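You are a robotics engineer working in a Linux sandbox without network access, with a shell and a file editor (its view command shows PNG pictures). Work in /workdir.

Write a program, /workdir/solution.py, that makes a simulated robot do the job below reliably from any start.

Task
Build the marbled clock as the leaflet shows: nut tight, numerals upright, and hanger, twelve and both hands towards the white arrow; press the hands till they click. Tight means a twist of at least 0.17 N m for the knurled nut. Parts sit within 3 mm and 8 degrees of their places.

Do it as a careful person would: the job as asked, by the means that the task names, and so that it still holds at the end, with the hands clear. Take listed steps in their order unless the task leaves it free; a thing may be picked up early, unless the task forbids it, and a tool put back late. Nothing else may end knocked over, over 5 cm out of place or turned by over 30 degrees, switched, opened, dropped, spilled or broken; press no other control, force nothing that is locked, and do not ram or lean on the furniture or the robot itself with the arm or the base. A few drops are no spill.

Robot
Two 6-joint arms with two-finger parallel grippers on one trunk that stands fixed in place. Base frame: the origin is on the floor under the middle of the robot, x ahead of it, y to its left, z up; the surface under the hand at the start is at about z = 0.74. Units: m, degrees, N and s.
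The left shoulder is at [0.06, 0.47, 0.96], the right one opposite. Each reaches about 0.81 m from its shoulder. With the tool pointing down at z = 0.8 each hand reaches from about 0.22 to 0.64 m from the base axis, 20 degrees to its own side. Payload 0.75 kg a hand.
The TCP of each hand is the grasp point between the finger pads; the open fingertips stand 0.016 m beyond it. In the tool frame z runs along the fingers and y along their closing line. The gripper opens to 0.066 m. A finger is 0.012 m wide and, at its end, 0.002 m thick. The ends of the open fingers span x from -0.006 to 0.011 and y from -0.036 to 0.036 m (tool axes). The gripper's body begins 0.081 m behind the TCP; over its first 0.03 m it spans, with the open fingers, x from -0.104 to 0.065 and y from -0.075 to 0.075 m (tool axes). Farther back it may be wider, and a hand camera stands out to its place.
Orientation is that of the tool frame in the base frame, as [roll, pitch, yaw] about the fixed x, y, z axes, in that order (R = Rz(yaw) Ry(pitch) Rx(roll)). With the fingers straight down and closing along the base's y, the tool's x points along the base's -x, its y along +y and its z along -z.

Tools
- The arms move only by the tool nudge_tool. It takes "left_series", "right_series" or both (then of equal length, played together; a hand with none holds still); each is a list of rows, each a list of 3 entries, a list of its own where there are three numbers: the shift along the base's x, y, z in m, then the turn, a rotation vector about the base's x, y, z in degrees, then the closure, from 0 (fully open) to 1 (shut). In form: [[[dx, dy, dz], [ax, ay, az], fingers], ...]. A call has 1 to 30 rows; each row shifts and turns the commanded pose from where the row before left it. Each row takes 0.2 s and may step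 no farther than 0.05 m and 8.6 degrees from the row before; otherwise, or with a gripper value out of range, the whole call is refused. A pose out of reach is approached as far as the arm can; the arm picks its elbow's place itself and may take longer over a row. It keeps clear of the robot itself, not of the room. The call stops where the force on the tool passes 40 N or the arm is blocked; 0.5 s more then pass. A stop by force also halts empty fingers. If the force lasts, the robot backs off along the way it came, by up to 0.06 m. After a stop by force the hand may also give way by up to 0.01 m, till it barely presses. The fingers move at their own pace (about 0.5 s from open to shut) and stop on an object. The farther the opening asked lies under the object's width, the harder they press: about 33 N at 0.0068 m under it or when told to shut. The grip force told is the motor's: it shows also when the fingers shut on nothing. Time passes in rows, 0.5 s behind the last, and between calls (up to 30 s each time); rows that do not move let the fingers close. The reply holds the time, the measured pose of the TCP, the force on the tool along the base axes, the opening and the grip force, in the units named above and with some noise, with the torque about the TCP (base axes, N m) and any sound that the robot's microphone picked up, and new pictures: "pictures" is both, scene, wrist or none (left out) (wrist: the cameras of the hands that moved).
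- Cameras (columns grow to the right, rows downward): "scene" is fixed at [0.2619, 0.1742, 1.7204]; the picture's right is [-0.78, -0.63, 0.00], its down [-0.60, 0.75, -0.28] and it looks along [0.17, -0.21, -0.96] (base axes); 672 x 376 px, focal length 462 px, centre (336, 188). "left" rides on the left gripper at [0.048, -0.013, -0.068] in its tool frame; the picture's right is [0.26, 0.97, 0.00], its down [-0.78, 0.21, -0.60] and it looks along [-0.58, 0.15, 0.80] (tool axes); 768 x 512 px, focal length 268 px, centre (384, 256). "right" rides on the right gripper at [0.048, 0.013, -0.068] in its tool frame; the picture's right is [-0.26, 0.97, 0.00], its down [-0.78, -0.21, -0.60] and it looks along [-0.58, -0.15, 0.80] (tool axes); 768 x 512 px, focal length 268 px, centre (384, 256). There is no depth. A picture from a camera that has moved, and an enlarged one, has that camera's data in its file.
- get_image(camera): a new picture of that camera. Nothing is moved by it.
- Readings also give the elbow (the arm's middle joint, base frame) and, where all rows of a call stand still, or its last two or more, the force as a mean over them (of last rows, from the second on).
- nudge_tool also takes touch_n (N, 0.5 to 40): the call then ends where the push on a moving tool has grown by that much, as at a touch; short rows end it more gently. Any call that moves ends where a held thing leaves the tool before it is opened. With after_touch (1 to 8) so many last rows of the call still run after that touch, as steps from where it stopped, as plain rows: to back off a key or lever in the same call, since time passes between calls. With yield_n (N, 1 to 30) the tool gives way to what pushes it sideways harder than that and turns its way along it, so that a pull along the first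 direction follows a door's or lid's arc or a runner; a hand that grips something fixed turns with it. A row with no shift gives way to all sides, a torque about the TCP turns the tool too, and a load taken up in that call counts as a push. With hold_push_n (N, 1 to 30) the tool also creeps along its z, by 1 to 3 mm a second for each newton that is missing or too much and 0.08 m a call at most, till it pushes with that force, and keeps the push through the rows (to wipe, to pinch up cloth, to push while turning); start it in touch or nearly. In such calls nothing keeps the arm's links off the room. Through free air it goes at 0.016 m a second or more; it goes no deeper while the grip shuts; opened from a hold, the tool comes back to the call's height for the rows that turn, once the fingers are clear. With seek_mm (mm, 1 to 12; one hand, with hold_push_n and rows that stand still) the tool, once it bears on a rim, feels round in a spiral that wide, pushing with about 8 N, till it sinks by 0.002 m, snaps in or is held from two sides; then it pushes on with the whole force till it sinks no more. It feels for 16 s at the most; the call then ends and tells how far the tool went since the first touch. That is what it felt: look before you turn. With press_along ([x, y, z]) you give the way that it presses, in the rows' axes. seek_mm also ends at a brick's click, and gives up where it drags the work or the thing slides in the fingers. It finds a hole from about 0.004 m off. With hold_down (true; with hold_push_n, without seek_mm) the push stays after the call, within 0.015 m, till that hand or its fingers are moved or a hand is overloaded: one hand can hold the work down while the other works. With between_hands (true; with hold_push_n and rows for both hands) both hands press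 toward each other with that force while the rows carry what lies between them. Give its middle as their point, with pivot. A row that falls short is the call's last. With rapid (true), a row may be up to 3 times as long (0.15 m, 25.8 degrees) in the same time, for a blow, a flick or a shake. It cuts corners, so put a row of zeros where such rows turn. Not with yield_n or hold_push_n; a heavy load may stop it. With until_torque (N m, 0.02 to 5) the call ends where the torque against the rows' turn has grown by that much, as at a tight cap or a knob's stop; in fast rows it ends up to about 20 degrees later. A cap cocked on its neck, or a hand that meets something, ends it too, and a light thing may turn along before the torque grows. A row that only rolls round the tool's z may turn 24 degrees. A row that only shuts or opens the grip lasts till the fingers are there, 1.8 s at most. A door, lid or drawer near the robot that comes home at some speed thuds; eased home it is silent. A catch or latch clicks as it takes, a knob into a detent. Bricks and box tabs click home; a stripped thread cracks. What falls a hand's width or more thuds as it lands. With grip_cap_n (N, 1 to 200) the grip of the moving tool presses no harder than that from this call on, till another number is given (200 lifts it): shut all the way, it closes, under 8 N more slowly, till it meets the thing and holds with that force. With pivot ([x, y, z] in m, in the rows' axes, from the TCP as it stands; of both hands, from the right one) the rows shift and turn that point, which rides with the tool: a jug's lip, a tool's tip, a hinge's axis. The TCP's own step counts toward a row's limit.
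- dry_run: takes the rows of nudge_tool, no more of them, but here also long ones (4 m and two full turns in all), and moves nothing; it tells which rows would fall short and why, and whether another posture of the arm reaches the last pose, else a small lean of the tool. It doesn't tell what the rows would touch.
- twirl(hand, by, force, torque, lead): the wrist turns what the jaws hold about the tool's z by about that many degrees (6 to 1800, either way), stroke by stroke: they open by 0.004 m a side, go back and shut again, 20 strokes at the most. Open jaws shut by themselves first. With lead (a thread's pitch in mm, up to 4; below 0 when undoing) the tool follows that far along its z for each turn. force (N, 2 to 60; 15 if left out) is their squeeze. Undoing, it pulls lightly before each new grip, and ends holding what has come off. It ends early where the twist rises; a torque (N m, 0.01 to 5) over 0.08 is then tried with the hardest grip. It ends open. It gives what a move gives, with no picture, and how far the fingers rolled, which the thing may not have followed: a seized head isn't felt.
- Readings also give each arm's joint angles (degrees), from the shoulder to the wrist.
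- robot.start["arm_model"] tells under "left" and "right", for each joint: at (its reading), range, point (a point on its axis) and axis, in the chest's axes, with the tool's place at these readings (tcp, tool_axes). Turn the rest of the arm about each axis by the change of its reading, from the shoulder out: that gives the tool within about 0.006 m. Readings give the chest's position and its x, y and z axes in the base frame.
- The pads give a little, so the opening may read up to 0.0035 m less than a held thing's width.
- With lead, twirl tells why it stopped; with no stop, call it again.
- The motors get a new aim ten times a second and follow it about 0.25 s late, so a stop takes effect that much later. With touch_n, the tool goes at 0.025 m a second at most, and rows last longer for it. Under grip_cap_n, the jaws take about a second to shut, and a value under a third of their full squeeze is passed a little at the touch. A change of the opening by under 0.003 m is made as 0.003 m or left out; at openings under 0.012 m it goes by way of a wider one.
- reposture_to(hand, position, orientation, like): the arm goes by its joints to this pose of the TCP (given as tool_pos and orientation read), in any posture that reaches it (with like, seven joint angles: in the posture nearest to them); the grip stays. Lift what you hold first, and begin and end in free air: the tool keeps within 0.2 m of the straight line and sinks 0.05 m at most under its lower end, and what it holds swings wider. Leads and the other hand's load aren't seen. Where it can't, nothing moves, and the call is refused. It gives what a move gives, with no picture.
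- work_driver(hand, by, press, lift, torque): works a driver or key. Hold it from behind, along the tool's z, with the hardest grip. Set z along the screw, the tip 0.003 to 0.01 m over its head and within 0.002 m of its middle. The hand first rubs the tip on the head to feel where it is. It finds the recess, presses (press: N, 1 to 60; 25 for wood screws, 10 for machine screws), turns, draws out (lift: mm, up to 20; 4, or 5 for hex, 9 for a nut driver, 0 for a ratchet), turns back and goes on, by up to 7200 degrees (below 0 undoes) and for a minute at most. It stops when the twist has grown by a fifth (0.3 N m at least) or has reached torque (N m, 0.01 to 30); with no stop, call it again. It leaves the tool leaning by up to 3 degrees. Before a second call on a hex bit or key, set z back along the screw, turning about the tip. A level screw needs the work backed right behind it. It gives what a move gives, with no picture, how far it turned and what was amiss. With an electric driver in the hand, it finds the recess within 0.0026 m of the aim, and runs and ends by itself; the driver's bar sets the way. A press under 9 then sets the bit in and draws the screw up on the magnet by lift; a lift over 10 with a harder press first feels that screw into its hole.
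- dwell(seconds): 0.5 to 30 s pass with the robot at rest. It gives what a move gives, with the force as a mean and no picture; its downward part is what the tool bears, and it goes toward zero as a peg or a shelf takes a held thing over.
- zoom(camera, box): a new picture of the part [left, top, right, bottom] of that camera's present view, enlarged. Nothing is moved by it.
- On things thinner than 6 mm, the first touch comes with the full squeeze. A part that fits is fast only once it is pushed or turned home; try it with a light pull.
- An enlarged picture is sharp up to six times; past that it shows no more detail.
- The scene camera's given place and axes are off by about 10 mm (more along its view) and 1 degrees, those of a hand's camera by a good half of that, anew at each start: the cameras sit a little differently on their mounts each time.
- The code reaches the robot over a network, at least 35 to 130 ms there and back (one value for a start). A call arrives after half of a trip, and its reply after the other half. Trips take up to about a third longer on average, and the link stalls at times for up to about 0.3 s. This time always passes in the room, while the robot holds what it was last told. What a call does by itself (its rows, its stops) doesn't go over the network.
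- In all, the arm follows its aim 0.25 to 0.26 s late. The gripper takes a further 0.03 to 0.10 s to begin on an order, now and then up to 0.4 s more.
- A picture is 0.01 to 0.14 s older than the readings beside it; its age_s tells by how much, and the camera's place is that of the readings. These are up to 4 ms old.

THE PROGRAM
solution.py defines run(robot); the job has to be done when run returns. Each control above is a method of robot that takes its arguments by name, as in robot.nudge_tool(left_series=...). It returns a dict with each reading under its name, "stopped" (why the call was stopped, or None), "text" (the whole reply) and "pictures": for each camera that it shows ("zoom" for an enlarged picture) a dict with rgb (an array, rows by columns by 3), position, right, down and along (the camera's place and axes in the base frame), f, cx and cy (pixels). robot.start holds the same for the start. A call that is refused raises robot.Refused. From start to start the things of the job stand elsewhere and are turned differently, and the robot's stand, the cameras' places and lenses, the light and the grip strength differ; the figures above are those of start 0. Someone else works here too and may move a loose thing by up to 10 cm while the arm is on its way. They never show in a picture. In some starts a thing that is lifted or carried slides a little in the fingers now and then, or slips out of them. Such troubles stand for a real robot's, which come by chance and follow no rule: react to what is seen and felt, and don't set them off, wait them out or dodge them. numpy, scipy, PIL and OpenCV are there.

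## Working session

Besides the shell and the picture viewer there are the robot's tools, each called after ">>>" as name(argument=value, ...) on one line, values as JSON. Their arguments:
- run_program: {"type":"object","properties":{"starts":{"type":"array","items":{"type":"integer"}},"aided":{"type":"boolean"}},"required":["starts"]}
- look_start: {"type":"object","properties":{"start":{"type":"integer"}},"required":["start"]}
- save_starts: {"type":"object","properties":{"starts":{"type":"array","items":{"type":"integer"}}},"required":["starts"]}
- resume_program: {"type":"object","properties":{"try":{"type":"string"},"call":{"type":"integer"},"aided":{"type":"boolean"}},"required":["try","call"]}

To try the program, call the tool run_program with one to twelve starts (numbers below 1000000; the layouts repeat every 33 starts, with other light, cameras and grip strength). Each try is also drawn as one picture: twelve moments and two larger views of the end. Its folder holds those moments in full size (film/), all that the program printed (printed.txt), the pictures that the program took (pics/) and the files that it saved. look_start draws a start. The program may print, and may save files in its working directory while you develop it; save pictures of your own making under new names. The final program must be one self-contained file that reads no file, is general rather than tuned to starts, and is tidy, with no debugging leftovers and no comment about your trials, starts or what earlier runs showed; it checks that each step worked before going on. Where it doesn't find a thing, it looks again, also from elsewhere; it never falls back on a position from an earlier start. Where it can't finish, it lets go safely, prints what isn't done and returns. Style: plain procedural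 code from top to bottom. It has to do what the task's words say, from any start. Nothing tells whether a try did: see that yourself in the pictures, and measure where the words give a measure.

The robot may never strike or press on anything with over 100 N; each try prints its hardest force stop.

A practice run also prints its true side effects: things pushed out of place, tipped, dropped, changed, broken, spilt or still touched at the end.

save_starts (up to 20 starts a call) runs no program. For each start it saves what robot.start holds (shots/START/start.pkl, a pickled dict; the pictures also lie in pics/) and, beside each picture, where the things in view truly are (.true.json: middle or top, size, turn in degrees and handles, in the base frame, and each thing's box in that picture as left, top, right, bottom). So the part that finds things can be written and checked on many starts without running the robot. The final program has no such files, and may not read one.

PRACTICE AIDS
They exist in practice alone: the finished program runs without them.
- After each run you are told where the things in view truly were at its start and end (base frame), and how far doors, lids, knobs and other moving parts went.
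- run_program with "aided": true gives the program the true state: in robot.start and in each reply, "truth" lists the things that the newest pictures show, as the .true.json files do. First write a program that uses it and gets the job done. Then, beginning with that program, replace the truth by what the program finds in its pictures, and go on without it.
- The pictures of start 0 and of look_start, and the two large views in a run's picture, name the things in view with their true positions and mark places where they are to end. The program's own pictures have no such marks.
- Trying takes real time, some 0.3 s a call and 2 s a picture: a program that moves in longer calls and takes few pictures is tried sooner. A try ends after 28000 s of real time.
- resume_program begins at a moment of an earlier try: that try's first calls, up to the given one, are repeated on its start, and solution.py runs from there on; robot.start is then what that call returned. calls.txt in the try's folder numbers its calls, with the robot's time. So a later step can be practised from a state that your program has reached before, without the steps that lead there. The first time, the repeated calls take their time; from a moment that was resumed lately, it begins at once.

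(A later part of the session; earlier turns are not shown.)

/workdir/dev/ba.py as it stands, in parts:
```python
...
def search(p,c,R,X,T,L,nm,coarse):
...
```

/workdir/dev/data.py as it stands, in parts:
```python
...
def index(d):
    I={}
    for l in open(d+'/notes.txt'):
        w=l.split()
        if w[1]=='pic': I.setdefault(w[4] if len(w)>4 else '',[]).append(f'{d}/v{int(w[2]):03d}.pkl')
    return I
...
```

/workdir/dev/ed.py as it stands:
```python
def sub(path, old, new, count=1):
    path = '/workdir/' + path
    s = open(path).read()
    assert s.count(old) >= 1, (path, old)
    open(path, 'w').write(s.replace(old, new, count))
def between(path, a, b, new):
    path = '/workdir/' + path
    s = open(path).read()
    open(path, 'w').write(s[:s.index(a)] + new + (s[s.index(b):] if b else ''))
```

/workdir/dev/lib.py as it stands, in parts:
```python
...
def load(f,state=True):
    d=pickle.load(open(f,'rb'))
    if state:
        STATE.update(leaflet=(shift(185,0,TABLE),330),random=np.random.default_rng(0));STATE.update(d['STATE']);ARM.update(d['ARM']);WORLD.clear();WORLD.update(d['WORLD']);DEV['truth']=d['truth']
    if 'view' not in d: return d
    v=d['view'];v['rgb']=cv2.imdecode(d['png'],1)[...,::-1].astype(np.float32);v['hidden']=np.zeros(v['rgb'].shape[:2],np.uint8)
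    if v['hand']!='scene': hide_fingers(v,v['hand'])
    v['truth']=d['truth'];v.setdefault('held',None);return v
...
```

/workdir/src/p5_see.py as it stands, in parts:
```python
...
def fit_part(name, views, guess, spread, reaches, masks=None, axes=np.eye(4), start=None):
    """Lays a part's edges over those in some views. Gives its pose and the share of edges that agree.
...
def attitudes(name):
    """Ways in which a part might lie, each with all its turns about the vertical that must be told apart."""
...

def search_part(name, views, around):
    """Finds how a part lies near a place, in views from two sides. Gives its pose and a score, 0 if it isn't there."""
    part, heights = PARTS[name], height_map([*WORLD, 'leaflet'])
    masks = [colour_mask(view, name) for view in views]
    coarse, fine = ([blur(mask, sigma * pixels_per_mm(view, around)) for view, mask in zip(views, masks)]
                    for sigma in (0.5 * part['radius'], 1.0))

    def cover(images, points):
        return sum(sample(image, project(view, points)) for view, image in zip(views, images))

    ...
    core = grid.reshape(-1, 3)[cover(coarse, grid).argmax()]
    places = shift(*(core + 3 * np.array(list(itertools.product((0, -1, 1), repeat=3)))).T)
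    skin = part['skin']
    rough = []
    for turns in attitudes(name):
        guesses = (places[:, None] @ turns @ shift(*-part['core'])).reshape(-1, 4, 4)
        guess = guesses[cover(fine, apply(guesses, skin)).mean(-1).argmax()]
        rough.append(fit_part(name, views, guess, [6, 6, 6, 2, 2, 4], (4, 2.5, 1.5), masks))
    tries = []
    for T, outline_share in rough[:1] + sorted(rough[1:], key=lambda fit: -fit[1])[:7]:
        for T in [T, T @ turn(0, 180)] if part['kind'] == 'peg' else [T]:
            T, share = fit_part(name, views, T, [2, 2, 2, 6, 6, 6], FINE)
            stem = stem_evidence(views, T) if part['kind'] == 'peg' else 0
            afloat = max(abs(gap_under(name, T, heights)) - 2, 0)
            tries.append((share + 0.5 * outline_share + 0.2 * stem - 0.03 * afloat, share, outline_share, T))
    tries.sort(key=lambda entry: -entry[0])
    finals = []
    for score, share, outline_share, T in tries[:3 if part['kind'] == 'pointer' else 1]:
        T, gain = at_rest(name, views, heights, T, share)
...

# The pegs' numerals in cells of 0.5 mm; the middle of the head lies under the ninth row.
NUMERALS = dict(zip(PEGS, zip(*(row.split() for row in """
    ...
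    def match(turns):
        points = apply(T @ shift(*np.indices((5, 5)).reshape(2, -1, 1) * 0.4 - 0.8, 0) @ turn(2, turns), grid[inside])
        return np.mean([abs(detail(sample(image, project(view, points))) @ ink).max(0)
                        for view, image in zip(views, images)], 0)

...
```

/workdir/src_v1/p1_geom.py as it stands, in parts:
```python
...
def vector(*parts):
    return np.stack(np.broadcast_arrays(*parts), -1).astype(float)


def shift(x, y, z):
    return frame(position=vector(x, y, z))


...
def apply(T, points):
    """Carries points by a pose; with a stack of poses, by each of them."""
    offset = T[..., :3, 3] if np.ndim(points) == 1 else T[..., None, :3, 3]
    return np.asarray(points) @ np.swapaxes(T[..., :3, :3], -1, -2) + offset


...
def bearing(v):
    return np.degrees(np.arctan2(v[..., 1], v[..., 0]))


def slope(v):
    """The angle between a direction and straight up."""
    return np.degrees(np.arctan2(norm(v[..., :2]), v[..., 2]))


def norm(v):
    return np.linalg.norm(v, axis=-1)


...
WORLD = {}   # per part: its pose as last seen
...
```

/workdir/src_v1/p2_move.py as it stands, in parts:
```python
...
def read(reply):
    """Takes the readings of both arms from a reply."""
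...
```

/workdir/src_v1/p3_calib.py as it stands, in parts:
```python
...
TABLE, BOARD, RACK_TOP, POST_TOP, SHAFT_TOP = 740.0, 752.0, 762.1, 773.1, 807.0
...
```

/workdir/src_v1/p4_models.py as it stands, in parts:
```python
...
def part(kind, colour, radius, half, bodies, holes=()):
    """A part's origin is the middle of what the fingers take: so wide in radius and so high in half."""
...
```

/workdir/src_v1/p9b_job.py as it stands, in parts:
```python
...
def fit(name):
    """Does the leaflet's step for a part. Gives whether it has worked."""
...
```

```bash
cd /workdir && cat /tmp/t5.py; echo ------; cat /tmp/t6.py; echo ------; cat dev/t_close.py; echo -----; cat dev/ed.py; echo ----; cat src/p9b_job.py
```

```text
exec(open('/workdir/dev/lib.py').read())
import re
ims=[]
for run in ('055_start1064','055_start1097','055_start1163','055_start1262','055_start371'):
    L=open('/workdir/runs/%s/notes.txt'%run).read().split('\n')
    k=[i for i,l in enumerate(L) if 'search minute' in l][0]
    pics=[int(l.split()[2]) for l in L[:k] if ' pic ' in l]
    p=np.array([float(x) for x in re.search(r'\[(.*?)\]',[l for l in L[:k] if ' try minute' in l][-1])[1].split()])
    vs=[load('/workdir/runs/%s/v%03d.pkl'%(run,i)) for i in (pics[-3],pics[-1])]
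    WORLD.pop('minute',None)
    T,s=search_part('minute',vs,p)
    true=shift(160,-129.8,757.5)@turn(2,-91.2)
    masks=[colour_mask(v,'minute') for v in vs]
    r=fit_part('minute',vs,true,[6,6,6,2,2,4],(4,2.5,1.5),masks);f=fit_part('minute',vs,true,[2,2,2,6,6,6],FINE)
    print(run,p,T[:3,3],round(slope(T[:3,2])),round(s,2),'from truth: rough',untwist(r[0]),round(r[1],2),'fine',untwist(f[0]),round(f[1],2))
    ims+=[draw(v,'minute',true,200,90,m) for v,mm in zip(vs,masks) for m in (None,mm)]
save('b.png',tile(ims,4))
------
exec(open('/tmp/t5.py').read().split("    T,s=search_part")[0]+'''    name='minute';part=PARTS[name];around=p;views=vs
    masks = [colour_mask(view, name) for view in views]
    coarse, fine = ([blur(mask, sigma * pixels_per_mm(view, around)) for view, mask in zip(views, masks)] for sigma in (0.5 * part['radius'], 1.0))
    cover=lambda images, points: sum(sample(image, project(view, points)) for view, image in zip(views, images))
    steps = np.arange(-26, 27, 1.0)
    grid = around * [1, 1, 0] + vector(steps[:, None, None], steps[:, None], np.arange(742, 805, 1.0))
    core = grid.reshape(-1, 3)[cover(coarse, grid).argmax()]
    places = shift(*(core + 3 * np.array(list(itertools.product((0, -1, 1), repeat=3)))).T)
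    turns=attitudes(name)[0]
    guesses = (places[:, None] @ turns @ shift(*-part['core'])).reshape(-1, 4, 4)
    c=cover(fine, apply(guesses, part['skin'])).mean(-1);guess = guesses[c.argmax()]
    r=fit_part(name, views, guess, [6, 6, 6, 2, 2, 4], (4, 2.5, 1.5), masks)
    r2=fit_part(name, views, r[0], [6, 6, 6, 2, 2, 4], (4, 2.5, 1.5), masks)
    true=shift(160,-129.8,757.5)@turn(2,-91.2)
    print(run,'core',core,'guess',untwist(guess),round(c.max(),2),'true',round(cover(fine,apply(true,part['skin'])[None]).mean(),2),'rough',untwist(r[0]),round(r[1],2),'again',untwist(r2[0]),round(r2[1],2))
''')
------
"""close searches of saved runs again with the present code"""
exec(open('/workdir/dev/lib.py').read())
import re
from multiprocessing import Pool
out=[]
for r in ('043','044','045','046','047','048','049','050','051'):
  for d in sorted(glob.glob('/workdir/runs/%s_start*'%r)):
    f=d+'/notes.txt'
    if not os.path.exists(f): continue
    pics=[];tr=None
    for l in open(f):
        m=re.match(r'\s*[\d.]+ pic (\d+) \w+ (\w*)',l)
        if m: pics.append((int(m[1]),m[2]))
        m=re.match(r'\s*[\d.]+ try (\w+) \[(.*?)\]',l)
        if m: tr=(m[1],[float(x) for x in m[2].split()])
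        m=re.match(r'\s*[\d.]+ search (minute|hanger|nut) \[(.*?)\] tilt ([\d.]+) outline ([\d.]+) share ([\d.]+) gap ([-\d.]+) ([\d.]+) ([-\d.]+)',l)
        if m and tr and tr[0]==m[1] and len(pics)>3 and pics[-1][1].startswith('inspect') and os.path.exists(d+'/v%03d.pkl'%pics[-1][0]):
            if tr[1][0]>85: out.append((d,m[1],pics[-3][0],pics[-1][0],tr[1],[float(x) for x in m[2].split()],float(m[3]),float(m[8])))
            tr=None
R=[]
def note(*a): R.append(a)
def one(o):
    d,name,a,b,p,res,tilt,sc=o
    vs=[load('%s/v%03d.pkl'%(d,i)) for i in (a,b)]
    WORLD.pop(name,None)
    T,s=search_part(name,vs,np.array(p))
    return (d.split('/')[-1],name,np.round(p[:2]),'old',np.round(res),round(tilt),sc,'new',np.round(T[:3,3]),round(slope(T[:3,2])),round(R[-1][-1],2),s>0,round(float(norm(T[:3,3]-res)),1))
out=[o for k,o in enumerate(out) if o[1]!='hanger' or k%4==0]
print(len(out))
with Pool(2) as P: res=P.map(one,out)
for o in res:
    if o[-1]>0.3 or abs(o[6]-o[10])>0.05: print(*o)
-----
def sub(path, old, new, count=1):
    path = '/workdir/' + path
    s = open(path).read()
    assert s.count(old) >= 1, (path, old)
    open(path, 'w').write(s.replace(old, new, count))
def between(path, a, b, new):
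    path = '/workdir/' + path
    s = open(path).read()
    open(path, 'w').write(s[:s.index(a)] + new + (s[s.index(b):] if b else ''))
----


# ---------------------------------------------------------------- the nut

TIGHT = 0.25      # N m
NUT_TURNS = 4.5   # the nut needs more than these to come down its thread


def swing_for_nut():
    """The arm, and its grasps from the start to the end of the widest easy stroke about the shaft."""
    headings, leans = np.arange(0, -540, -15.0), np.array([-35, -25, -15, 0, 15, 25, 35])
    rise = 5 * np.sin(np.radians(leans))
    G = pinch(vector(rise, 0, abs(rise) - 1.7), 0, leans)
    poses = shift(*WORLD['face'][:2, 3], NUT_SEATED) @ turn(2, headings)
    possible = np.isfinite(pair_costs('nut', poses, G, room_for('nut')))
    choices = []
    for hand, clear in zip(SIDE, possible):
        cost = np.where(clear, effort(hand, poses[:, None] @ G), np.inf)
        cost[1:] += np.where(abs(np.diff(joints_for(hand, poses[:, None] @ G), axis=0)).max(-1) < 45, 0, np.inf)
        choices += [(cost[k:k + steps + 1, j].max() + 24 / steps + abs(leans[j]) / 30, hand, headings[k], steps, j)
                    for k in range(24) for steps in (3, 4, 6, 8, 10) for j in range(len(leans))]
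    cost, hand, heading, steps, j = min(choices)
    note('swing', cost, hand, heading, steps, leans[j])  #DEV
    return hand, turn(2, heading) @ G[j], 15 * steps


def about_shaft(G, angle):
    """The tool's pose for a grasp of the nut, turned clockwise by an angle."""
    return shift(*WORLD['face'][:2, 3], NUT_SEATED) @ turn(2, -angle) @ G


def swing(hand, G, start, end, free):
    """Turns the tool about the shaft. Gives the twist that resists at the end."""
    path = joints_for(hand, about_shaft(G, np.linspace(start, end, int(abs(end - start) / 8) + 2)[1:]))
    reply = send(hand, commands_along(hand, path), free)
    axis = ARM[hand]['read'][:3, 2]
    return np.dot(reply[hand + '_torque'], axis) / axis[2]


def straighten_face(hand, G):
    """Looks whether the face has wandered, and turns it back under the open fingertips; the hanger follows it."""
    for _ in range(3):
        glide(hand, about_shaft(raised(G, 32), 0))
        follow_face(look(hand))
        error = bearing(WORLD['face'][:3, 0]) - CREEP
        if abs(error) < 2:
            return
        start = max(0, -error)
        settle(hand, about_shaft(raised(G, 3), start), 1.2)
        glide(hand, about_shaft(raised(G, -8), start), 2, False)
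        swing(hand, raised(G, -8), start, start + error, False)
        glide(hand, raised(aim(hand), 12), 3, False)


def tighten_nut(hand, G, sweep, idle):
    """Screws the nut down stroke by stroke till its twist has risen twice by TIGHT over that of the idle strokes.

    A light push keeps the movement in its cradle. Gives whether the nut is tight, and how far it was turned.
    """
    arm = ARM[hand]
    use(hand)
    arm['asked'] = widths('nut')[1]
    travel(hand, about_shaft(raised(G, 30), 0))
    DEV['tag'] = 'screw'  #DEV
    G = raised(G, follow_face(look(hand)))
    turned, risen, above = 0, 0, min(WORLD['nut'][2, 3] - NUT_SEATED, 5.5)
    while risen < 2 and turned < 8 * 360:
        if not risen and (above - turned / 360 < 1.5 or turned % 600 < sweep):
            straighten_face(hand, G)
        grasp = raised(G, max(0.7, above - turned / 400))
        settle(hand, about_shaft(grasp, 0))
        set_opening(hand, 0, False, grip_cap_n=200)
        if not 19 < arm['opening'] < 27:
            break
        angles, twists, rises = [0], [], [0]
        while angles[-1] < sweep and rises[-1] < TIGHT and arm['opening'] > 19:
            angles.append(min(angles[-1] + (5 if rises[-1] > 0.08 or risen else 15), sweep))
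            twists.append(swing(hand, raised(grasp, -3), angles[-2], angles[-1], False))
            friction = [np.interp(angles[-1], *stroke) for stroke in idle[-5:]] or [0.2]
            rises.append(twists[-1] - np.median(friction))
        note('stroke', turned, 'twists', np.array(twists), 'rise', rises[-1], 'tips', fingertips(tool(hand)), 'opening', arm['opening'])  #DEV
        slipped_off = arm['opening'] <= 19 and max(rises) > 0.8 * TIGHT
        risen = risen + 1 if rises[-1] >= TIGHT or np.median(rises) > 0.8 * TIGHT or slipped_off else 0
        if np.median(rises) < 0.1 and not risen and arm['opening'] > 19:
            idle.append((angles[1:], twists))
        turned += angles[-1]
        relax(hand)
        set_opening(hand, widths('nut')[1], False)
        swing(hand, raised(grasp, 2), angles[-1], 0, True)
    set_opening(hand, widths('nut')[1], False)
    glide(hand, raised(aim(hand), 30))
    board_may_have_slid(2.0)
    return risen == 2, turned


# ---------------------------------------------------------------- the job

STEPS = {'hanger': 'hanger on the shaft', 'washer': 'washer on the shaft', 'face': 'face on the shaft',
         'nut': 'nut on and tight', **{name: f'numeral {name} in its socket' for name in PEGS},
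         'hour': 'hour hand pressed on', 'minute': 'minute hand pressed on'}
PART_NAMES = ('face', 'hanger', 'washer', 'twelve', 'six', 'three', 'nine', 'nut', 'minute', 'hour')


def seated(name):
    """Whether a part was last seen on its seat; a hand must have clicked."""
    seat, T, kind = seats(name)[0], WORLD[name], PARTS[name]['kind']
    aside, above = norm(T[:2, 3] - seat[:2, 3]), T[2, 3] - seat[2, 3]
    error = untwist(inverse(seat) @ T)[3:]
    if kind == 'ring':
        return aside < 2.5 and above < (8 if name == 'washer' else 3) and abs(slope(T[:3, 2]) - 90) > 83
    if kind == 'peg':
        return aside < 4 and abs(above) < 2.5 and norm(error) < 7
    if kind == 'pointer':
        return name in STATE['clicked'] and aside < 2.5 and norm(error) < 7
    if kind == 'plate':   # the parts over it will press it flat
        return aside < 2.5 and above < 8 and norm(error[:2]) < 12 and abs(error[2]) < 3
    return aside < 2.5 and abs(above) < 3 and norm(error[:2]) < 5 and abs(error[2]) < 3


def on_shaft(name):
    """Whether a part was last seen threaded on the shaft and about level, or has clicked on to it."""
    T = WORLD[name]
    tilt = slope(T[:3, 2])
    level = tilt < 20 or tilt > 160 and PARTS[name]['kind'] == 'ring'
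    return name in STATE['clicked'] or name not in PEGS and level and norm(T[:2, 3] - seats(name)[0][:2, 3]) < 8


def check_seat(name):
    """Looks at a part's seat from two sides and enters the part if it is found there."""
    DEV['tag'] = 'check_' + name  #DEV
    if name == 'face':
        return inspect_face(np.array([0, 0, FACE_TOP]))
    seat = WORLD[name] = seats(name)[0]
    hand, poses = viewpoints(seat[:3, 3], 855, (-45, 45))
    use(hand)
    ARM[hand]['asked'] = WIDEST
    views, offsets = [], []
    for T in poses:
        travel(hand, T)
        view = look(hand)
        offsets.append(follow_face(view) if STATE['face_on'] else 0.0)
        views.append(zoom_on(hand, apply(seat, 1.3 * np.vstack(PARTS[name]['bodies']))))
    del WORLD[name]
    seat = seats(name)[0]
    yaws = (0, -7, 7) if PARTS[name]['kind'] in ('plate', 'pointer') else (0,)
    heights, play = ((0,), 0.3) if name == 'hanger' else ((0, 3, 6, -3, -6), 2)
    spread = [1.5, 1.5, play, play, play, 6]
    T, share = max((fit_part(name, views, raised(seat, z) @ turn(2, yaw), spread, (2.5,) + FINE)
                    for z in heights for yaw in yaws), key=lambda fit: fit[1])
    T, match = read_numeral(name, views, T) if name in PEGS else (T, 1.0)
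    note('check', name, untwist(inverse(seat) @ T), 'share', share, 'match', match, 'offsets', np.array(offsets))  #DEV
    if share > (0.3 if name == 'hanger' else 0.5) and match > 0.8:
        WORLD[name] = raised(T, -np.mean(offsets))


def bring(name, done=seated, aside=False):
    """Moves a part, finding it anew each time, until it lies as wanted. Gives whether it does."""
    STATE['handling'], place = name, None
    for attempt in range(13):
        if name not in WORLD and not find([name], place):
            return False
        if done(name) or attempt == 12:
            return done(name)
        place = reseat(name, attempt / 3) if on_shaft(name) and not aside else move(name, aside, attempt / 3)
        if norm((place - seats(name)[0][:3, 3])[:2]) < 8:
            check_seat(name)
        if name not in WORLD:
            inspect(name, place)


def out_of_the_way(name):
    """Whether a loose part can still be taken once the face is on."""
    return norm(WORLD[name][:2, 3]) > 112 and norm(np.vstack(bodies_at(name, WORLD[name]))[:, :2]).min() > 88


def fit_face_on():
    """Clears the loose parts from where the face will be and puts it on."""
    loose = PART_NAMES[3:]
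    forget_moved(loose)
    for name in loose:
        bring(name, out_of_the_way, aside=True)
    if not bring('face'):
        return False
    WORLD['face'] = shift(*WORLD['face'][:2, 3], FACE_TOP) @ turn(2, bearing(WORLD['face'][:3, 0]))
    STATE['face_on'] = True
    return True


def screw_nut_down():
    """Tightens the nut and checks, by the turns that it took or else by its height, that it is down on the face."""
    stroke, idle, turned = swing_for_nut(), [], 0
    for _ in range(3):
        tight, angle = tighten_nut(*stroke, idle)
        turned += angle
        if tight and turned > NUT_TURNS * 360:
            WORLD['nut'] = shift(*WORLD['face'][:2, 3], NUT_SEATED)
            return True
        check_seat('nut')
        if tight and 'nut' in WORLD and WORLD['nut'][2, 3] < NUT_SEATED + 3:
            return True
        if not bring('nut'):
            break
    return False


def pegs_still_in():
    """Looks whether all numerals are still in their sockets, and puts back any that is not."""
    forget_moved(PEGS)
    return all(bring(name) for name in PEGS)


def fit(name):
    """Does the leaflet's step for a part. Gives whether it has worked."""
    if name == 'face':
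        return fit_face_on()
    if name == 'hour' and not pegs_still_in():
        return False
    return bring(name) and (name != 'nut' or screw_nut_down())


def withdraw():
    """Puts back whatever is still held and takes both arms away from the clock."""
    for hand, arm in ARM.items():
        if arm['holds']:
            if norm(arm['origin'][:2, 3]) > 10:
                put_back(hand)
            let_go(hand)
    for hand in SIDE:
        park(hand)


def build(to_do):
    """Goes through the leaflet's steps in their order, and strikes each off the list once it has worked."""
    find(PART_NAMES)
    checkpoint('found')  #DEV
    while to_do and fit(to_do[0]):
        done_step(to_do[0], True)  #DEV
        to_do.pop(0)
    if to_do: done_step(to_do[0], False)  #DEV
    if not to_do and not pegs_still_in():
        to_do += [name for name in PEGS if name not in WORLD or not seated(name)]


def run(robot):
    robot = Counted(robot)  #DEV
    to_do = list(STEPS)
    try:
        if wake_up(robot) and calibrate_arm('left') and calibrate_arm('right'):
            build(to_do)
        else:
            print('The green board was not found.')
    except (robot.Refused, ValueError, LookupError) as trouble:
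        print('The work was broken off:', trouble)
        import traceback; traceback.print_exc()  #DEV
    withdraw()
    finish()  #DEV
    if to_do:
        print('Not done:', ', '.join(STEPS[name] for name in to_do) + '.')
    elif abs(bearing(WORLD['face'][:3, 0])) > 8:
        print('Not done: the parts are on, but the twelve does not point the way of the arrow.')
    else:
        print('The clock is built.')
```

```bash
cd /workdir && ls runs/051_start338/ | head -60; ls runs/*/cp_*.pkl | wc -l; cat src/dev_hooks.py; df -h /workdir | tail -1
```

```text
calls.txt
cp_face.pkl
cp_found.pkl
cp_hanger.pkl
cp_hour.pkl
cp_minute.pkl
cp_nine.pkl
cp_nut.pkl
cp_six.pkl
cp_three.pkl
cp_twelve.pkl
cp_washer.pkl
end.pkl
film
film.png
notes.txt
pics
printed.txt
solution.py
v001.pkl
v002.pkl
v003.pkl
v004.pkl
v005.pkl
v006.pkl
v007.pkl
v008.pkl
v009.pkl
v010.pkl
v011.pkl
v012.pkl
v013.pkl
v014.pkl
v015.pkl
v016.pkl
v017.pkl
v018.pkl
v019.pkl
v020.pkl
v021.pkl
v022.pkl
v023.pkl
v024.pkl
v025.pkl
v026.pkl
v027.pkl
v028.pkl
v029.pkl
v030.pkl
v031.pkl
v032.pkl
v033.pkl
v034.pkl
v035.pkl
v036.pkl
v037.pkl
v038.pkl
v039.pkl
v040.pkl
v041.pkl
1243


# ---- development hooks (not in the final program)
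np.set_printoptions(precision=2, suppress=True, linewidth=200)
DEV = {'n': 0, 'trace': [], 'tag': '', 'truth': {}, 'calls': 0}


def note(*a):
    with open('notes.txt', 'a') as f:
        print('%6.1f' % STATE.get('time', 0), *[round(float(x), 2) if isinstance(x, (float, np.floating)) else x for x in a], file=f)


def trace(kind, hand, reply, *more):
    arm = ARM[hand]
    DEV['trace'].append((kind, hand, reply['time'], arm['q'].copy(), arm['command'].copy(), arm['slack'].copy(), arm['force'], reply.get(hand + '_torque'), arm['opening'], more))
    extra = [l for l in reply['text'].split('\n') if not l.startswith(('time', 'left', 'right', 'chest', 'stops so far'))]
    if reply['stopped'] or extra:
        note('REPLY', hand, reply['stopped'], extra)


def snapshot():
    return {'STATE': {k: v for k, v in STATE.items() if k != 'robot'}, 'ARM': ARM, 'WORLD': WORLD, 'truth': DEV['truth']}


def keep(view, reply):
    DEV['n'] += 1
    view['n'], view['tag'] = DEV['n'], DEV['tag']
    for t in reply.get('truth') or []:
        DEV['truth'][t['name']] = t
    ok, jpg = cv2.imencode('.png', view['rgb'][..., ::-1].astype(np.uint8))
    d = {k: v for k, v in view.items() if k not in ('rgb', 'hidden')}
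    pickle.dump({'view': d, 'png': jpg, **snapshot()}, open('v%03d.pkl' % DEV['n'], 'wb'))
    note('pic', DEV['n'], view['hand'], DEV['tag'])


def finish():
    pickle.dump({'trace': DEV['trace'], **snapshot()}, open('end.pkl', 'wb'))


class Counted:
    def __init__(self, robot):
        self.robot, self.start, self.Refused = robot, robot.start, robot.Refused

    def __getattr__(self, name):
        def call(**k):
            DEV['calls'] += 1
            return getattr(self.robot, name)(**k)
        return call


def checkpoint(name):
    pickle.dump({'calls': DEV['calls'], 'n': DEV['n'], **snapshot()}, open('cp_%s.pkl' % name, 'wb'))
    note('CHECKPOINT', name, 'call', DEV['calls'])


def restore(robot, path):
    d = pickle.load(open(path, 'rb'))
    STATE.update(d['STATE'], robot=Counted(robot)); ARM.update(d['ARM']); WORLD.update(d['WORLD'])
    DEV.update(calls=d['calls'], truth=d['truth'])


def watch(phase):
    hand = [h for h in SIDE if not ARM[h]['parked']][0]
    reply = STATE['robot'].get_image(camera=hand)
    t = {t['name']: t for t in reply.get('truth') or []}
    DEV.setdefault('watched', []).append((phase, DEV.get('variant', 0), STATE['time'], t, tool(hand), ARM[hand]['opening']))
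    pickle.dump(DEV['watched'], open('watched.pkl', 'wb'))
/dev/vda        252G   38G   44G  47% /
```

```bash
cd /workdir && cat > /tmp/t7.py <<'EOF'
exec(open('/workdir/dev/lib.py').read())
import re,time
for run in sorted(glob.glob('/workdir/runs/055_start*')):
    L=open(run+'/notes.txt').read().split('\n')
    ks=[i for i,l in enumerate(L) if 'search minute' in l]
    if not ks: print(run,'none');continue
    k=ks[0]
    pics=[int(l.split()[2]) for l in L[:k] if ' pic ' in l]
    p=np.array([float(x) for x in re.search(r'\[(.*?)\]',[l for l in L[:k] if ' try minute' in l][-1])[1].split()])
    views=[load('%s/v%03d.pkl'%(run,i)) for i in (pics[-3],pics[-1])]
    WORLD.pop('minute',None)
    t=time.time();T,s=search_part('minute',views,p)
    print(run[-12:],np.round(p),np.round(T[:3,3],1),'tilt',round(slope(T[:3,2])),'yaw',round(bearing(T[:3,0])),'score',round(s,2),'%.1fs'%(time.time()-t))
EOF
python3 /tmp/t7.py; python3 /tmp/t6.py
```

```text
55_start1064 [ 164. -135.  757.] [ 160.5 -128.7  762. ] tilt 131 yaw -90 score 0.0 0.8s
55_start1097 [ 160. -129.  757.] [ 157.  -129.3  761.2] tilt 32 yaw -90 score 0.0 0.8s
55_start1130 [ 160. -135.  757.] [ 160.1 -129.9  757.5] tilt 0 yaw -90 score 1.03 0.8s
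55_start1163 [ 164. -136.  757.] [ 160.9 -128.5  762. ] tilt 129 yaw -90 score 0.0 0.8s
55_start1196 [ 162. -136.  757.] [ 161.4 -128.9  762. ] tilt 130 yaw -91 score 0.0 0.8s
55_start1229 [ 164. -135.  757.] [ 159.7 -129.8  757.5] tilt 0 yaw -90 score 1.16 0.8s
55_start1262 [ 162. -135.  757.] [ 157.  -129.7  761.6] tilt 39 yaw -91 score 0.0 0.8s
55_start1295 [ 163. -135.  757.] [ 159.8 -129.9  757.5] tilt 0 yaw -90 score 1.17 0.9s
55_start1328 [ 164. -135.  757.] [ 159.7 -129.8  757.5] tilt 0 yaw -90 score 1.18 0.7s
55_start1361 [ 164. -135.  757.] [ 159.8 -129.9  757.5] tilt 0 yaw -90 score 1.09 0.8s
055_start239 [ 160. -129.  757.] [ 160.  -129.9  757.5] tilt 0 yaw -90 score 1.21 0.8s
055_start371 [ 164. -135.  757.] [ 161.7 -130.   755.9] tilt 130 yaw -89 score 0.0 0.7s
055_start1064 core [ 158.35 -129.29  762.  ] guess [ 155.35 -132.29  759.     -0.     -0.   -176.  ] 1.68 true 1.73 rough [ 156.48 -130.53  760.67   -2.4    -1.26 -178.12] 0.13 again [ 159.26 -130.02  758.33   -4.18   -1.68 -179.83] 0.24
055_start1097 core [ 158.44 -129.73  761.  ] guess [ 155.44 -132.73  758.     -0.     -0.   -176.  ] 1.68 true 1.73 rough [ 156.34 -130.56  760.28   -1.49   -0.9  -177.58] 0.11 again [ 159.22 -130.02  758.24   -3.24   -1.1  -179.48] 0.21
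055_start1163 core [ 159.13 -129.58  761.  ] guess [ 156.13 -132.58  758.     -0.     -0.   -176.  ] 1.66 true 1.69 rough [ 157.14 -130.33  760.22   -2.19   -1.04 -178.38] 0.15 again [ 159.9  -129.98  757.54   -3.8    -0.89 -179.95] 0.26
055_start1262 core [ 158.83 -129.96  761.  ] guess [ 155.83 -132.96  758.      0.      0.    180.  ] 1.65 true 1.72 rough [ 155.26 -131.05  760.93    0.46    0.61  176.75] 0.12 again [ 156.42 -130.25  762.08    2.59    0.03  174.74] 0.18
055_start371 core [ 158.58 -129.16  762.  ] guess [ 155.58 -132.16  759.     -0.     -0.   -176.  ] 1.65 true 1.71 rough [ 155.58 -130.47  761.25   -1.6    -0.77 -177.88] 0.11 again [ 157.9  -129.86  760.36   -3.13   -0.59 -179.77] 0.18
```

```bash
cd /workdir && cp -r src src_v2 && python3 - <<'EOF'
import sys; sys.path.insert(0,'dev')
from ed import *
sub('src/p5_see.py', """    grid = around * [1, 1, 0] + vector(steps[:, None, None], steps[:, None], np.arange(742, 805, 1.0))
    core = grid.reshape(-1, 3)[cover(coarse, grid).argmax()]
    places = shift(*(core + 3 * np.array(list(itertools.product((0, -1, 1), repeat=3)))).T)
""", """    places = []
    for levels, step in ((np.arange(742, 805, 1.0), 3), (np.array([TABLE, BOARD]) + part['half'], 1.5)):
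        grid = around * [1, 1, 0] + vector(steps[:, None, None], steps[:, None], levels)
        core = grid.reshape(-1, 3)[cover(coarse, grid).argmax()]
        places += [core + step * np.array(way) for way in itertools.product((0, -1, 1), repeat=3)]
    places = shift(*np.transpose(places))
""")
EOF
python3 /tmp/t7.py
```

```text
55_start1064 [ 164. -135.  757.] [ 160.  -129.9  757.5] tilt 0 yaw -90 score 1.13 0.9s
55_start1097 [ 160. -129.  757.] [ 159.7 -129.7  757.5] tilt 0 yaw -90 score 1.15 0.8s
55_start1130 [ 160. -135.  757.] [ 160.1 -129.9  757.5] tilt 0 yaw -90 score 1.02 1.1s
55_start1163 [ 164. -136.  757.] [ 160.1 -129.6  757.5] tilt 0 yaw -90 score 1.03 0.9s
55_start1196 [ 162. -136.  757.] [ 159.7 -130.   757.5] tilt 0 yaw -90 score 1.19 0.9s
55_start1229 [ 164. -135.  757.] [ 159.7 -129.8  757.5] tilt 0 yaw -90 score 1.16 0.9s
55_start1262 [ 162. -135.  757.] [ 159.8 -129.8  757.5] tilt 0 yaw -90 score 1.15 1.0s
55_start1295 [ 163. -135.  757.] [ 159.8 -129.9  757.5] tilt 0 yaw -90 score 1.17 1.0s
55_start1328 [ 164. -135.  757.] [ 159.7 -129.8  757.5] tilt 0 yaw -90 score 1.18 1.1s
55_start1361 [ 164. -135.  757.] [ 159.8 -129.9  757.5] tilt 0 yaw -90 score 1.09 1.0s
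055_start239 [ 160. -129.  757.] [ 160.  -129.9  757.5] tilt 0 yaw -90 score 1.21 1.0s
055_start371 [ 164. -135.  757.] [ 159.9 -129.5  757.5] tilt 0 yaw -90 score 1.17 0.9s
```

```bash
cd /workdir && cat > dev/t_close2.py <<'EOF'
"""close searches of saved runs: old code against the present code"""
exec(open('/workdir/dev/lib.py').read())
import re
from multiprocessing import Pool
new_search=search_part
s=open('/workdir/src_v2/p5_see.py').read()
exec(s[s.index('def search_part'):s.index("# The pegs' numerals")]);old_search=search_part
out=[]
for r in ('044','045','046','047','048','049','050','051'):
  for d in sorted(glob.glob('/workdir/runs/%s_start*'%r)):
    f=d+'/notes.txt'
    if not os.path.exists(f): continue
    pics=[];done=None
    for l in open(f):
        m=re.match(r'\s*[\d.]+ pic (\d+) \w+ (\w*)',l)
        if m: pics.append((int(m[1]),m[2]))
        m=re.match(r'\s*[\d.]+ search (\w+) \[(.*?)\] tilt ([\d.]+) outline ([\d.]+) share ([\d.]+) gap ([-\d.]+) ([\d.]+) ([-\d.]+)',l)
        if m and len(pics)>3 and pics[-1][1]=='inspect_'+m[1] and os.path.exists(d+'/v%03d.pkl'%pics[-1][0]) and done!=pics[-1][0]:
            done=pics[-1][0]
            out.append((d,m[1],pics[-3][0],pics[-1][0],[float(x) for x in m[2].split()],float(m[3]),float(m[8])))
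R=[]
def note(*a): R.append(a)
def one(o):
    d,name,a,b,res,tilt,sc=o
    vs=[load('%s/v%03d.pkl'%(d,i)) for i in (a,b)]
    WORLD.pop(name,None)
    p=np.array(res)+np.random.default_rng(a).normal(0,3,3)*[1,1,0]
    A,sa=old_search(name,vs,p);ra=R[-1][-1];B,sb=new_search(name,vs,p);rb=R[-1][-1]
    return (d.split('/')[-1],name,b,'old',np.round(A[:3,3]),round(slope(A[:3,2])),round(ra,2),sa>0,'new',np.round(B[:3,3]),round(slope(B[:3,2])),round(rb,2),sb>0,round(float(norm(A[:3,3]-B[:3,3])),1))
print(len(out))
out=out[::max(1,len(out)//420)]
print(len(out),flush=True)
with Pool(2) as P: res=P.map(one,out,8)
for o in res:
    if o[-1]>0.6 or abs(o[6]-o[11])>0.08 or o[7]!=o[12] or abs(o[5]-o[10])>5: print(*o)
print('mean score old %.3f new %.3f; found old %d new %d'%(np.mean([o[6] for o in res]),np.mean([o[11] for o in res]),sum(o[7] for o in res),sum(o[12] for o in res)))
EOF
OMP_NUM_THREADS=1 OPENBLAS_NUM_THREADS=1 timeout 570 python3 dev/t_close2.py
```

```text
1543
515
044_start21 nut 97 old [114.  -9. 757.] 0 0.97 True new [114.  -9. 757.] 0 0.96 False 0.0
045_start104 three 39 old [  76. -283.  764.] 22 0.55 False new [  77. -281.  764.] 21 0.52 False 2.3
045_start105 hour 240 old [-119. -255.  761.] 90 1.07 True new [-119. -255.  763.] 90 1.08 True 1.9
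046_start110 nine 80 old [-42. -68. 763.] 51 0.9 True new [-42. -67. 763.] 59 0.87 True 0.8
046_start112 nut 156 old [-67. -48. 746.] 25 0.17 False new [-71. -50. 752.] 45 0.26 False 7.6
046_start113 nut 95 old [ 129. -172.  781.] 22 -0.54 False new [ 135. -179.  743.] 0 -0.34 False 39.0
047_start108 three 35 old [199.  20. 745.] 180 1.56 True new [199.  20. 745.] 180 1.48 True 0.0
048_start13 hour 137 old [-74. -27. 756.] 0 1.35 True new [-73. -27. 754.] 137 0.87 True 1.9
048_start15 nut 131 old [124.  18. 757.] 0 0.44 False new [126.  18. 761.] 23 0.51 False 4.7
048_start17 minute 84 old [-73. -17. 757.] 0 1.11 True new [-73. -17. 757.] 0 1.2 True 0.0
048_start17 minute 98 old [-71. -16. 762.] 131 0.76 True new [-73. -17. 757.] 0 0.96 True 4.9
048_start17 minute 128 old [-71. -17. 762.] 124 1.03 True new [-73. -17. 757.] 3 1.17 True 5.0
048_start2 three 132 old [-127. -103.  762.] 43 0.54 False new [-125. -106.  763.] 35 0.54 False 3.3
048_start8 nine 135 old [ -93. -209.  763.] 44 0.56 False new [ -92. -209.  764.] 23 0.54 False 1.9
048_start8 nine 147 old [ -2. 164. 793.] 90 0.17 False new [  1. 174. 760.] 90 -0.71 False 33.7
048_start9 minute 67 old [100. -40. 757.] 0 0.35 False new [101. -40. 757.] 0 0.36 False 0.9
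050_start220 hour 195 old [171.  15. 749.] 90 1.15 True new [172.  18. 749.] 90 0.74 False 2.8
050_start237 minute 192 old [-92.  90. 804.] 136 -1.11 False new [-70.  82. 762.] 45 -0.04 False 48.0
050_start239 minute 283 old [ 198. -163.  749.] 154 0.74 False new [ 197. -161.  752.] 47 0.77 True 3.9
050_start239 minute 316 old [208. 241. 800.] 90 -1.29 False new [215. 236. 757.] 180 -0.22 False 43.5
050_start240 three 39 old [-150. -239.  763.] 47 0.7 False new [-150. -239.  763.] 48 0.84 True 0.1
051_start338 minute 51 old [ 239. -142.  782.] 48 -0.52 False new [ 248. -146.  750.] 90 0.11 False 33.5
051_start404 minute 51 old [ 225. -145.  771.] 90 -0.4 False new [ 236. -148.  751.] 90 0.14 False 23.8
051_start437 minute 47 old [ 158. -130.  761.] 31 0.61 False new [ 160. -130.  758.] 0 1.14 True 3.9
mean score old 1.168 new 1.173; found old 471 new 472
```

```bash
cd /workdir && cp src_v2/p5_see.py src/p5_see.py && python3 - <<'EOF'
import sys; sys.path.insert(0,'dev')
from ed import *
between('src/p5_see.py', "    steps = np.arange(-26, 27, 1.0)\n", "    tries = []\n", """    def places_at(levels, step):
        steps = np.arange(-26, 27, 1.0)
        grid = around * [1, 1, 0] + vector(steps[:, None, None], steps[:, None], levels)
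        core = grid.reshape(-1, 3)[cover(coarse, grid).argmax()]
        return shift(*(core + step * np.array(list(itertools.product((0, -1, 1), repeat=3)))).T)

    def rough_fit(places, turns):
        guesses = (places[:, None] @ turns @ shift(*-part['core'])).reshape(-1, 4, 4)
        guess = guesses[cover(fine, apply(guesses, part['skin'])).mean(-1).argmax()]
        return fit_part(name, views, guess, [6, 6, 6, 2, 2, 4], (4, 2.5, 1.5), masks)

    anywhere, resting = places_at(np.arange(742, 805, 1.0), 3), places_at(np.add([TABLE, BOARD], part['half']), 1.5)
    level, *tilted = attitudes(name)
    rough = [max((rough_fit(places, level) for places in (anywhere, resting)), key=lambda fit: fit[1])]
    rough += sorted((rough_fit(anywhere, turns) for turns in tilted), key=lambda fit: -fit[1])[:7]
""")
sub('src/p5_see.py', "    for T, outline_share in rough[:1] + sorted(rough[1:], key=lambda fit: -fit[1])[:7]:\n", "    for T, outline_share in rough:\n")
EOF
sed -n '/^def search_part/,/^# The pegs/p' src/p5_see.py; python3 /tmp/t7.py
```

```text
def search_part(name, views, around):
    """Finds how a part lies near a place, in views from two sides. Gives its pose and a score, 0 if it isn't there."""
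    part, heights = PARTS[name], height_map([*WORLD, 'leaflet'])
    masks = [colour_mask(view, name) for view in views]
    coarse, fine = ([blur(mask, sigma * pixels_per_mm(view, around)) for view, mask in zip(views, masks)]
                    for sigma in (0.5 * part['radius'], 1.0))

    def cover(images, points):
        return sum(sample(image, project(view, points)) for view, image in zip(views, images))

    def places_at(levels, step):
        steps = np.arange(-26, 27, 1.0)
        grid = around * [1, 1, 0] + vector(steps[:, None, None], steps[:, None], levels)
        core = grid.reshape(-1, 3)[cover(coarse, grid).argmax()]
        return shift(*(core + step * np.array(list(itertools.product((0, -1, 1), repeat=3)))).T)

    def rough_fit(places, turns):
        guesses = (places[:, None] @ turns @ shift(*-part['core'])).reshape(-1, 4, 4)
        guess = guesses[cover(fine, apply(guesses, part['skin'])).mean(-1).argmax()]
        return fit_part(name, views, guess, [6, 6, 6, 2, 2, 4], (4, 2.5, 1.5), masks)

    anywhere, resting = places_at(np.arange(742, 805, 1.0), 3), places_at(np.add([TABLE, BOARD], part['half']), 1.5)
    level, *tilted = attitudes(name)
    rough = [max((rough_fit(places, level) for places in (anywhere, resting)), key=lambda fit: fit[1])]
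    rough += sorted((rough_fit(anywhere, turns) for turns in tilted), key=lambda fit: -fit[1])[:7]
    tries = []
    for T, outline_share in rough:
        for T in [T, T @ turn(0, 180)] if part['kind'] == 'peg' else [T]:
            T, share = fit_part(name, views, T, [2, 2, 2, 6, 6, 6], FINE)
            stem = stem_evidence(views, T) if part['kind'] == 'peg' else 0
            afloat = max(abs(gap_under(name, T, heights)) - 2, 0)
            tries.append((share + 0.5 * outline_share + 0.2 * stem - 0.03 * afloat, share, outline_share, T))
    tries.sort(key=lambda entry: -entry[0])
    finals = []
    for score, share, outline_share, T in tries[:3 if part['kind'] == 'pointer' else 1]:
        T, gain = at_rest(name, views, heights, T, share)
        finals.append((score + gain / 2, share, outline_share, T))
    score, share, outline_share, T = max(finals, key=lambda entry: entry[0])
    note('search', name, T[:3, 3], 'tilt', slope(T[:3, 2]), 'outline', outline_share, 'share', share, 'gap', gap_under(name, T, heights), 0.0, score)  #DEV
    return T, score * (score > 0.75 and share > 0.4 and outline_share > 0.5)


# The pegs' numerals in cells of 0.5 mm; the middle of the head lies under the ninth row.
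55_start1064 [ 164. -135.  757.] [ 160.  -129.9  757.5] tilt 0 yaw -90 score 1.13 0.8s
55_start1097 [ 160. -129.  757.] [ 159.7 -129.7  757.5] tilt 0 yaw -90 score 1.15 0.8s
55_start1130 [ 160. -135.  757.] [ 160.1 -129.9  757.5] tilt 0 yaw -90 score 1.03 0.8s
55_start1163 [ 164. -136.  757.] [ 160.1 -129.6  757.5] tilt 0 yaw -90 score 1.03 0.8s
55_start1196 [ 162. -136.  757.] [ 159.7 -130.   757.5] tilt 0 yaw -90 score 1.19 0.8s
55_start1229 [ 164. -135.  757.] [ 159.7 -129.8  757.5] tilt 0 yaw -90 score 1.16 0.8s
55_start1262 [ 162. -135.  757.] [ 159.8 -129.8  757.5] tilt 0 yaw -90 score 1.15 0.8s
55_start1295 [ 163. -135.  757.] [ 159.8 -129.9  757.5] tilt 0 yaw -90 score 1.17 0.8s
55_start1328 [ 164. -135.  757.] [ 159.7 -129.8  757.5] tilt 0 yaw -90 score 1.18 0.8s
55_start1361 [ 164. -135.  757.] [ 159.8 -129.9  757.5] tilt 0 yaw -90 score 1.09 0.8s
055_start239 [ 160. -129.  757.] [ 160.  -129.9  757.5] tilt 0 yaw -90 score 1.21 0.8s
055_start371 [ 164. -135.  757.] [ 159.9 -129.5  757.5] tilt 0 yaw -90 score 1.17 0.8s
```

```bash
cd /workdir && OMP_NUM_THREADS=1 OPENBLAS_NUM_THREADS=1 timeout 575 python3 dev/t_close2.py
```

```text
1543
515
044_start13 twelve 163 old [ 235. -317.  745.] 180 1.2 True new [ 235. -317.  747.] 167 1.18 True 2.1
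046_start107 minute 55 old [ 231. -133.  802.] 136 -1.35 False new [ 237. -143.  756.] 0 -0.1 False 47.9
048_start15 three 82 old [214.  50. 780.] 46 -0.33 False new [231.  51. 752.] 0 0.29 False 33.1
048_start17 minute 84 old [-73. -17. 757.] 0 1.11 True new [-73. -17. 757.] 0 1.2 True 0.0
048_start17 minute 98 old [-71. -16. 762.] 131 0.76 True new [-73. -17. 757.] 0 0.96 True 4.9
048_start17 minute 128 old [-71. -17. 762.] 124 1.03 True new [-73. -17. 757.] 3 1.17 True 5.0
048_start2 three 192 old [ -6. -78. 764.] 0 1.28 True new [ -6. -78. 764.] 0 1.4 True 0.0
048_start8 nine 168 old [221. 109. 771.] 90 -0.07 False new [221. 104. 751.] 0 0.31 False 20.2
048_start9 minute 67 old [100. -40. 757.] 0 0.35 False new [101. -40. 757.] 0 0.36 False 0.9
051_start437 minute 47 old [ 158. -130.  761.] 31 0.61 False new [ 160. -130.  758.] 0 1.14 True 3.9
mean score old 1.168 new 1.174; found old 471 new 472
```

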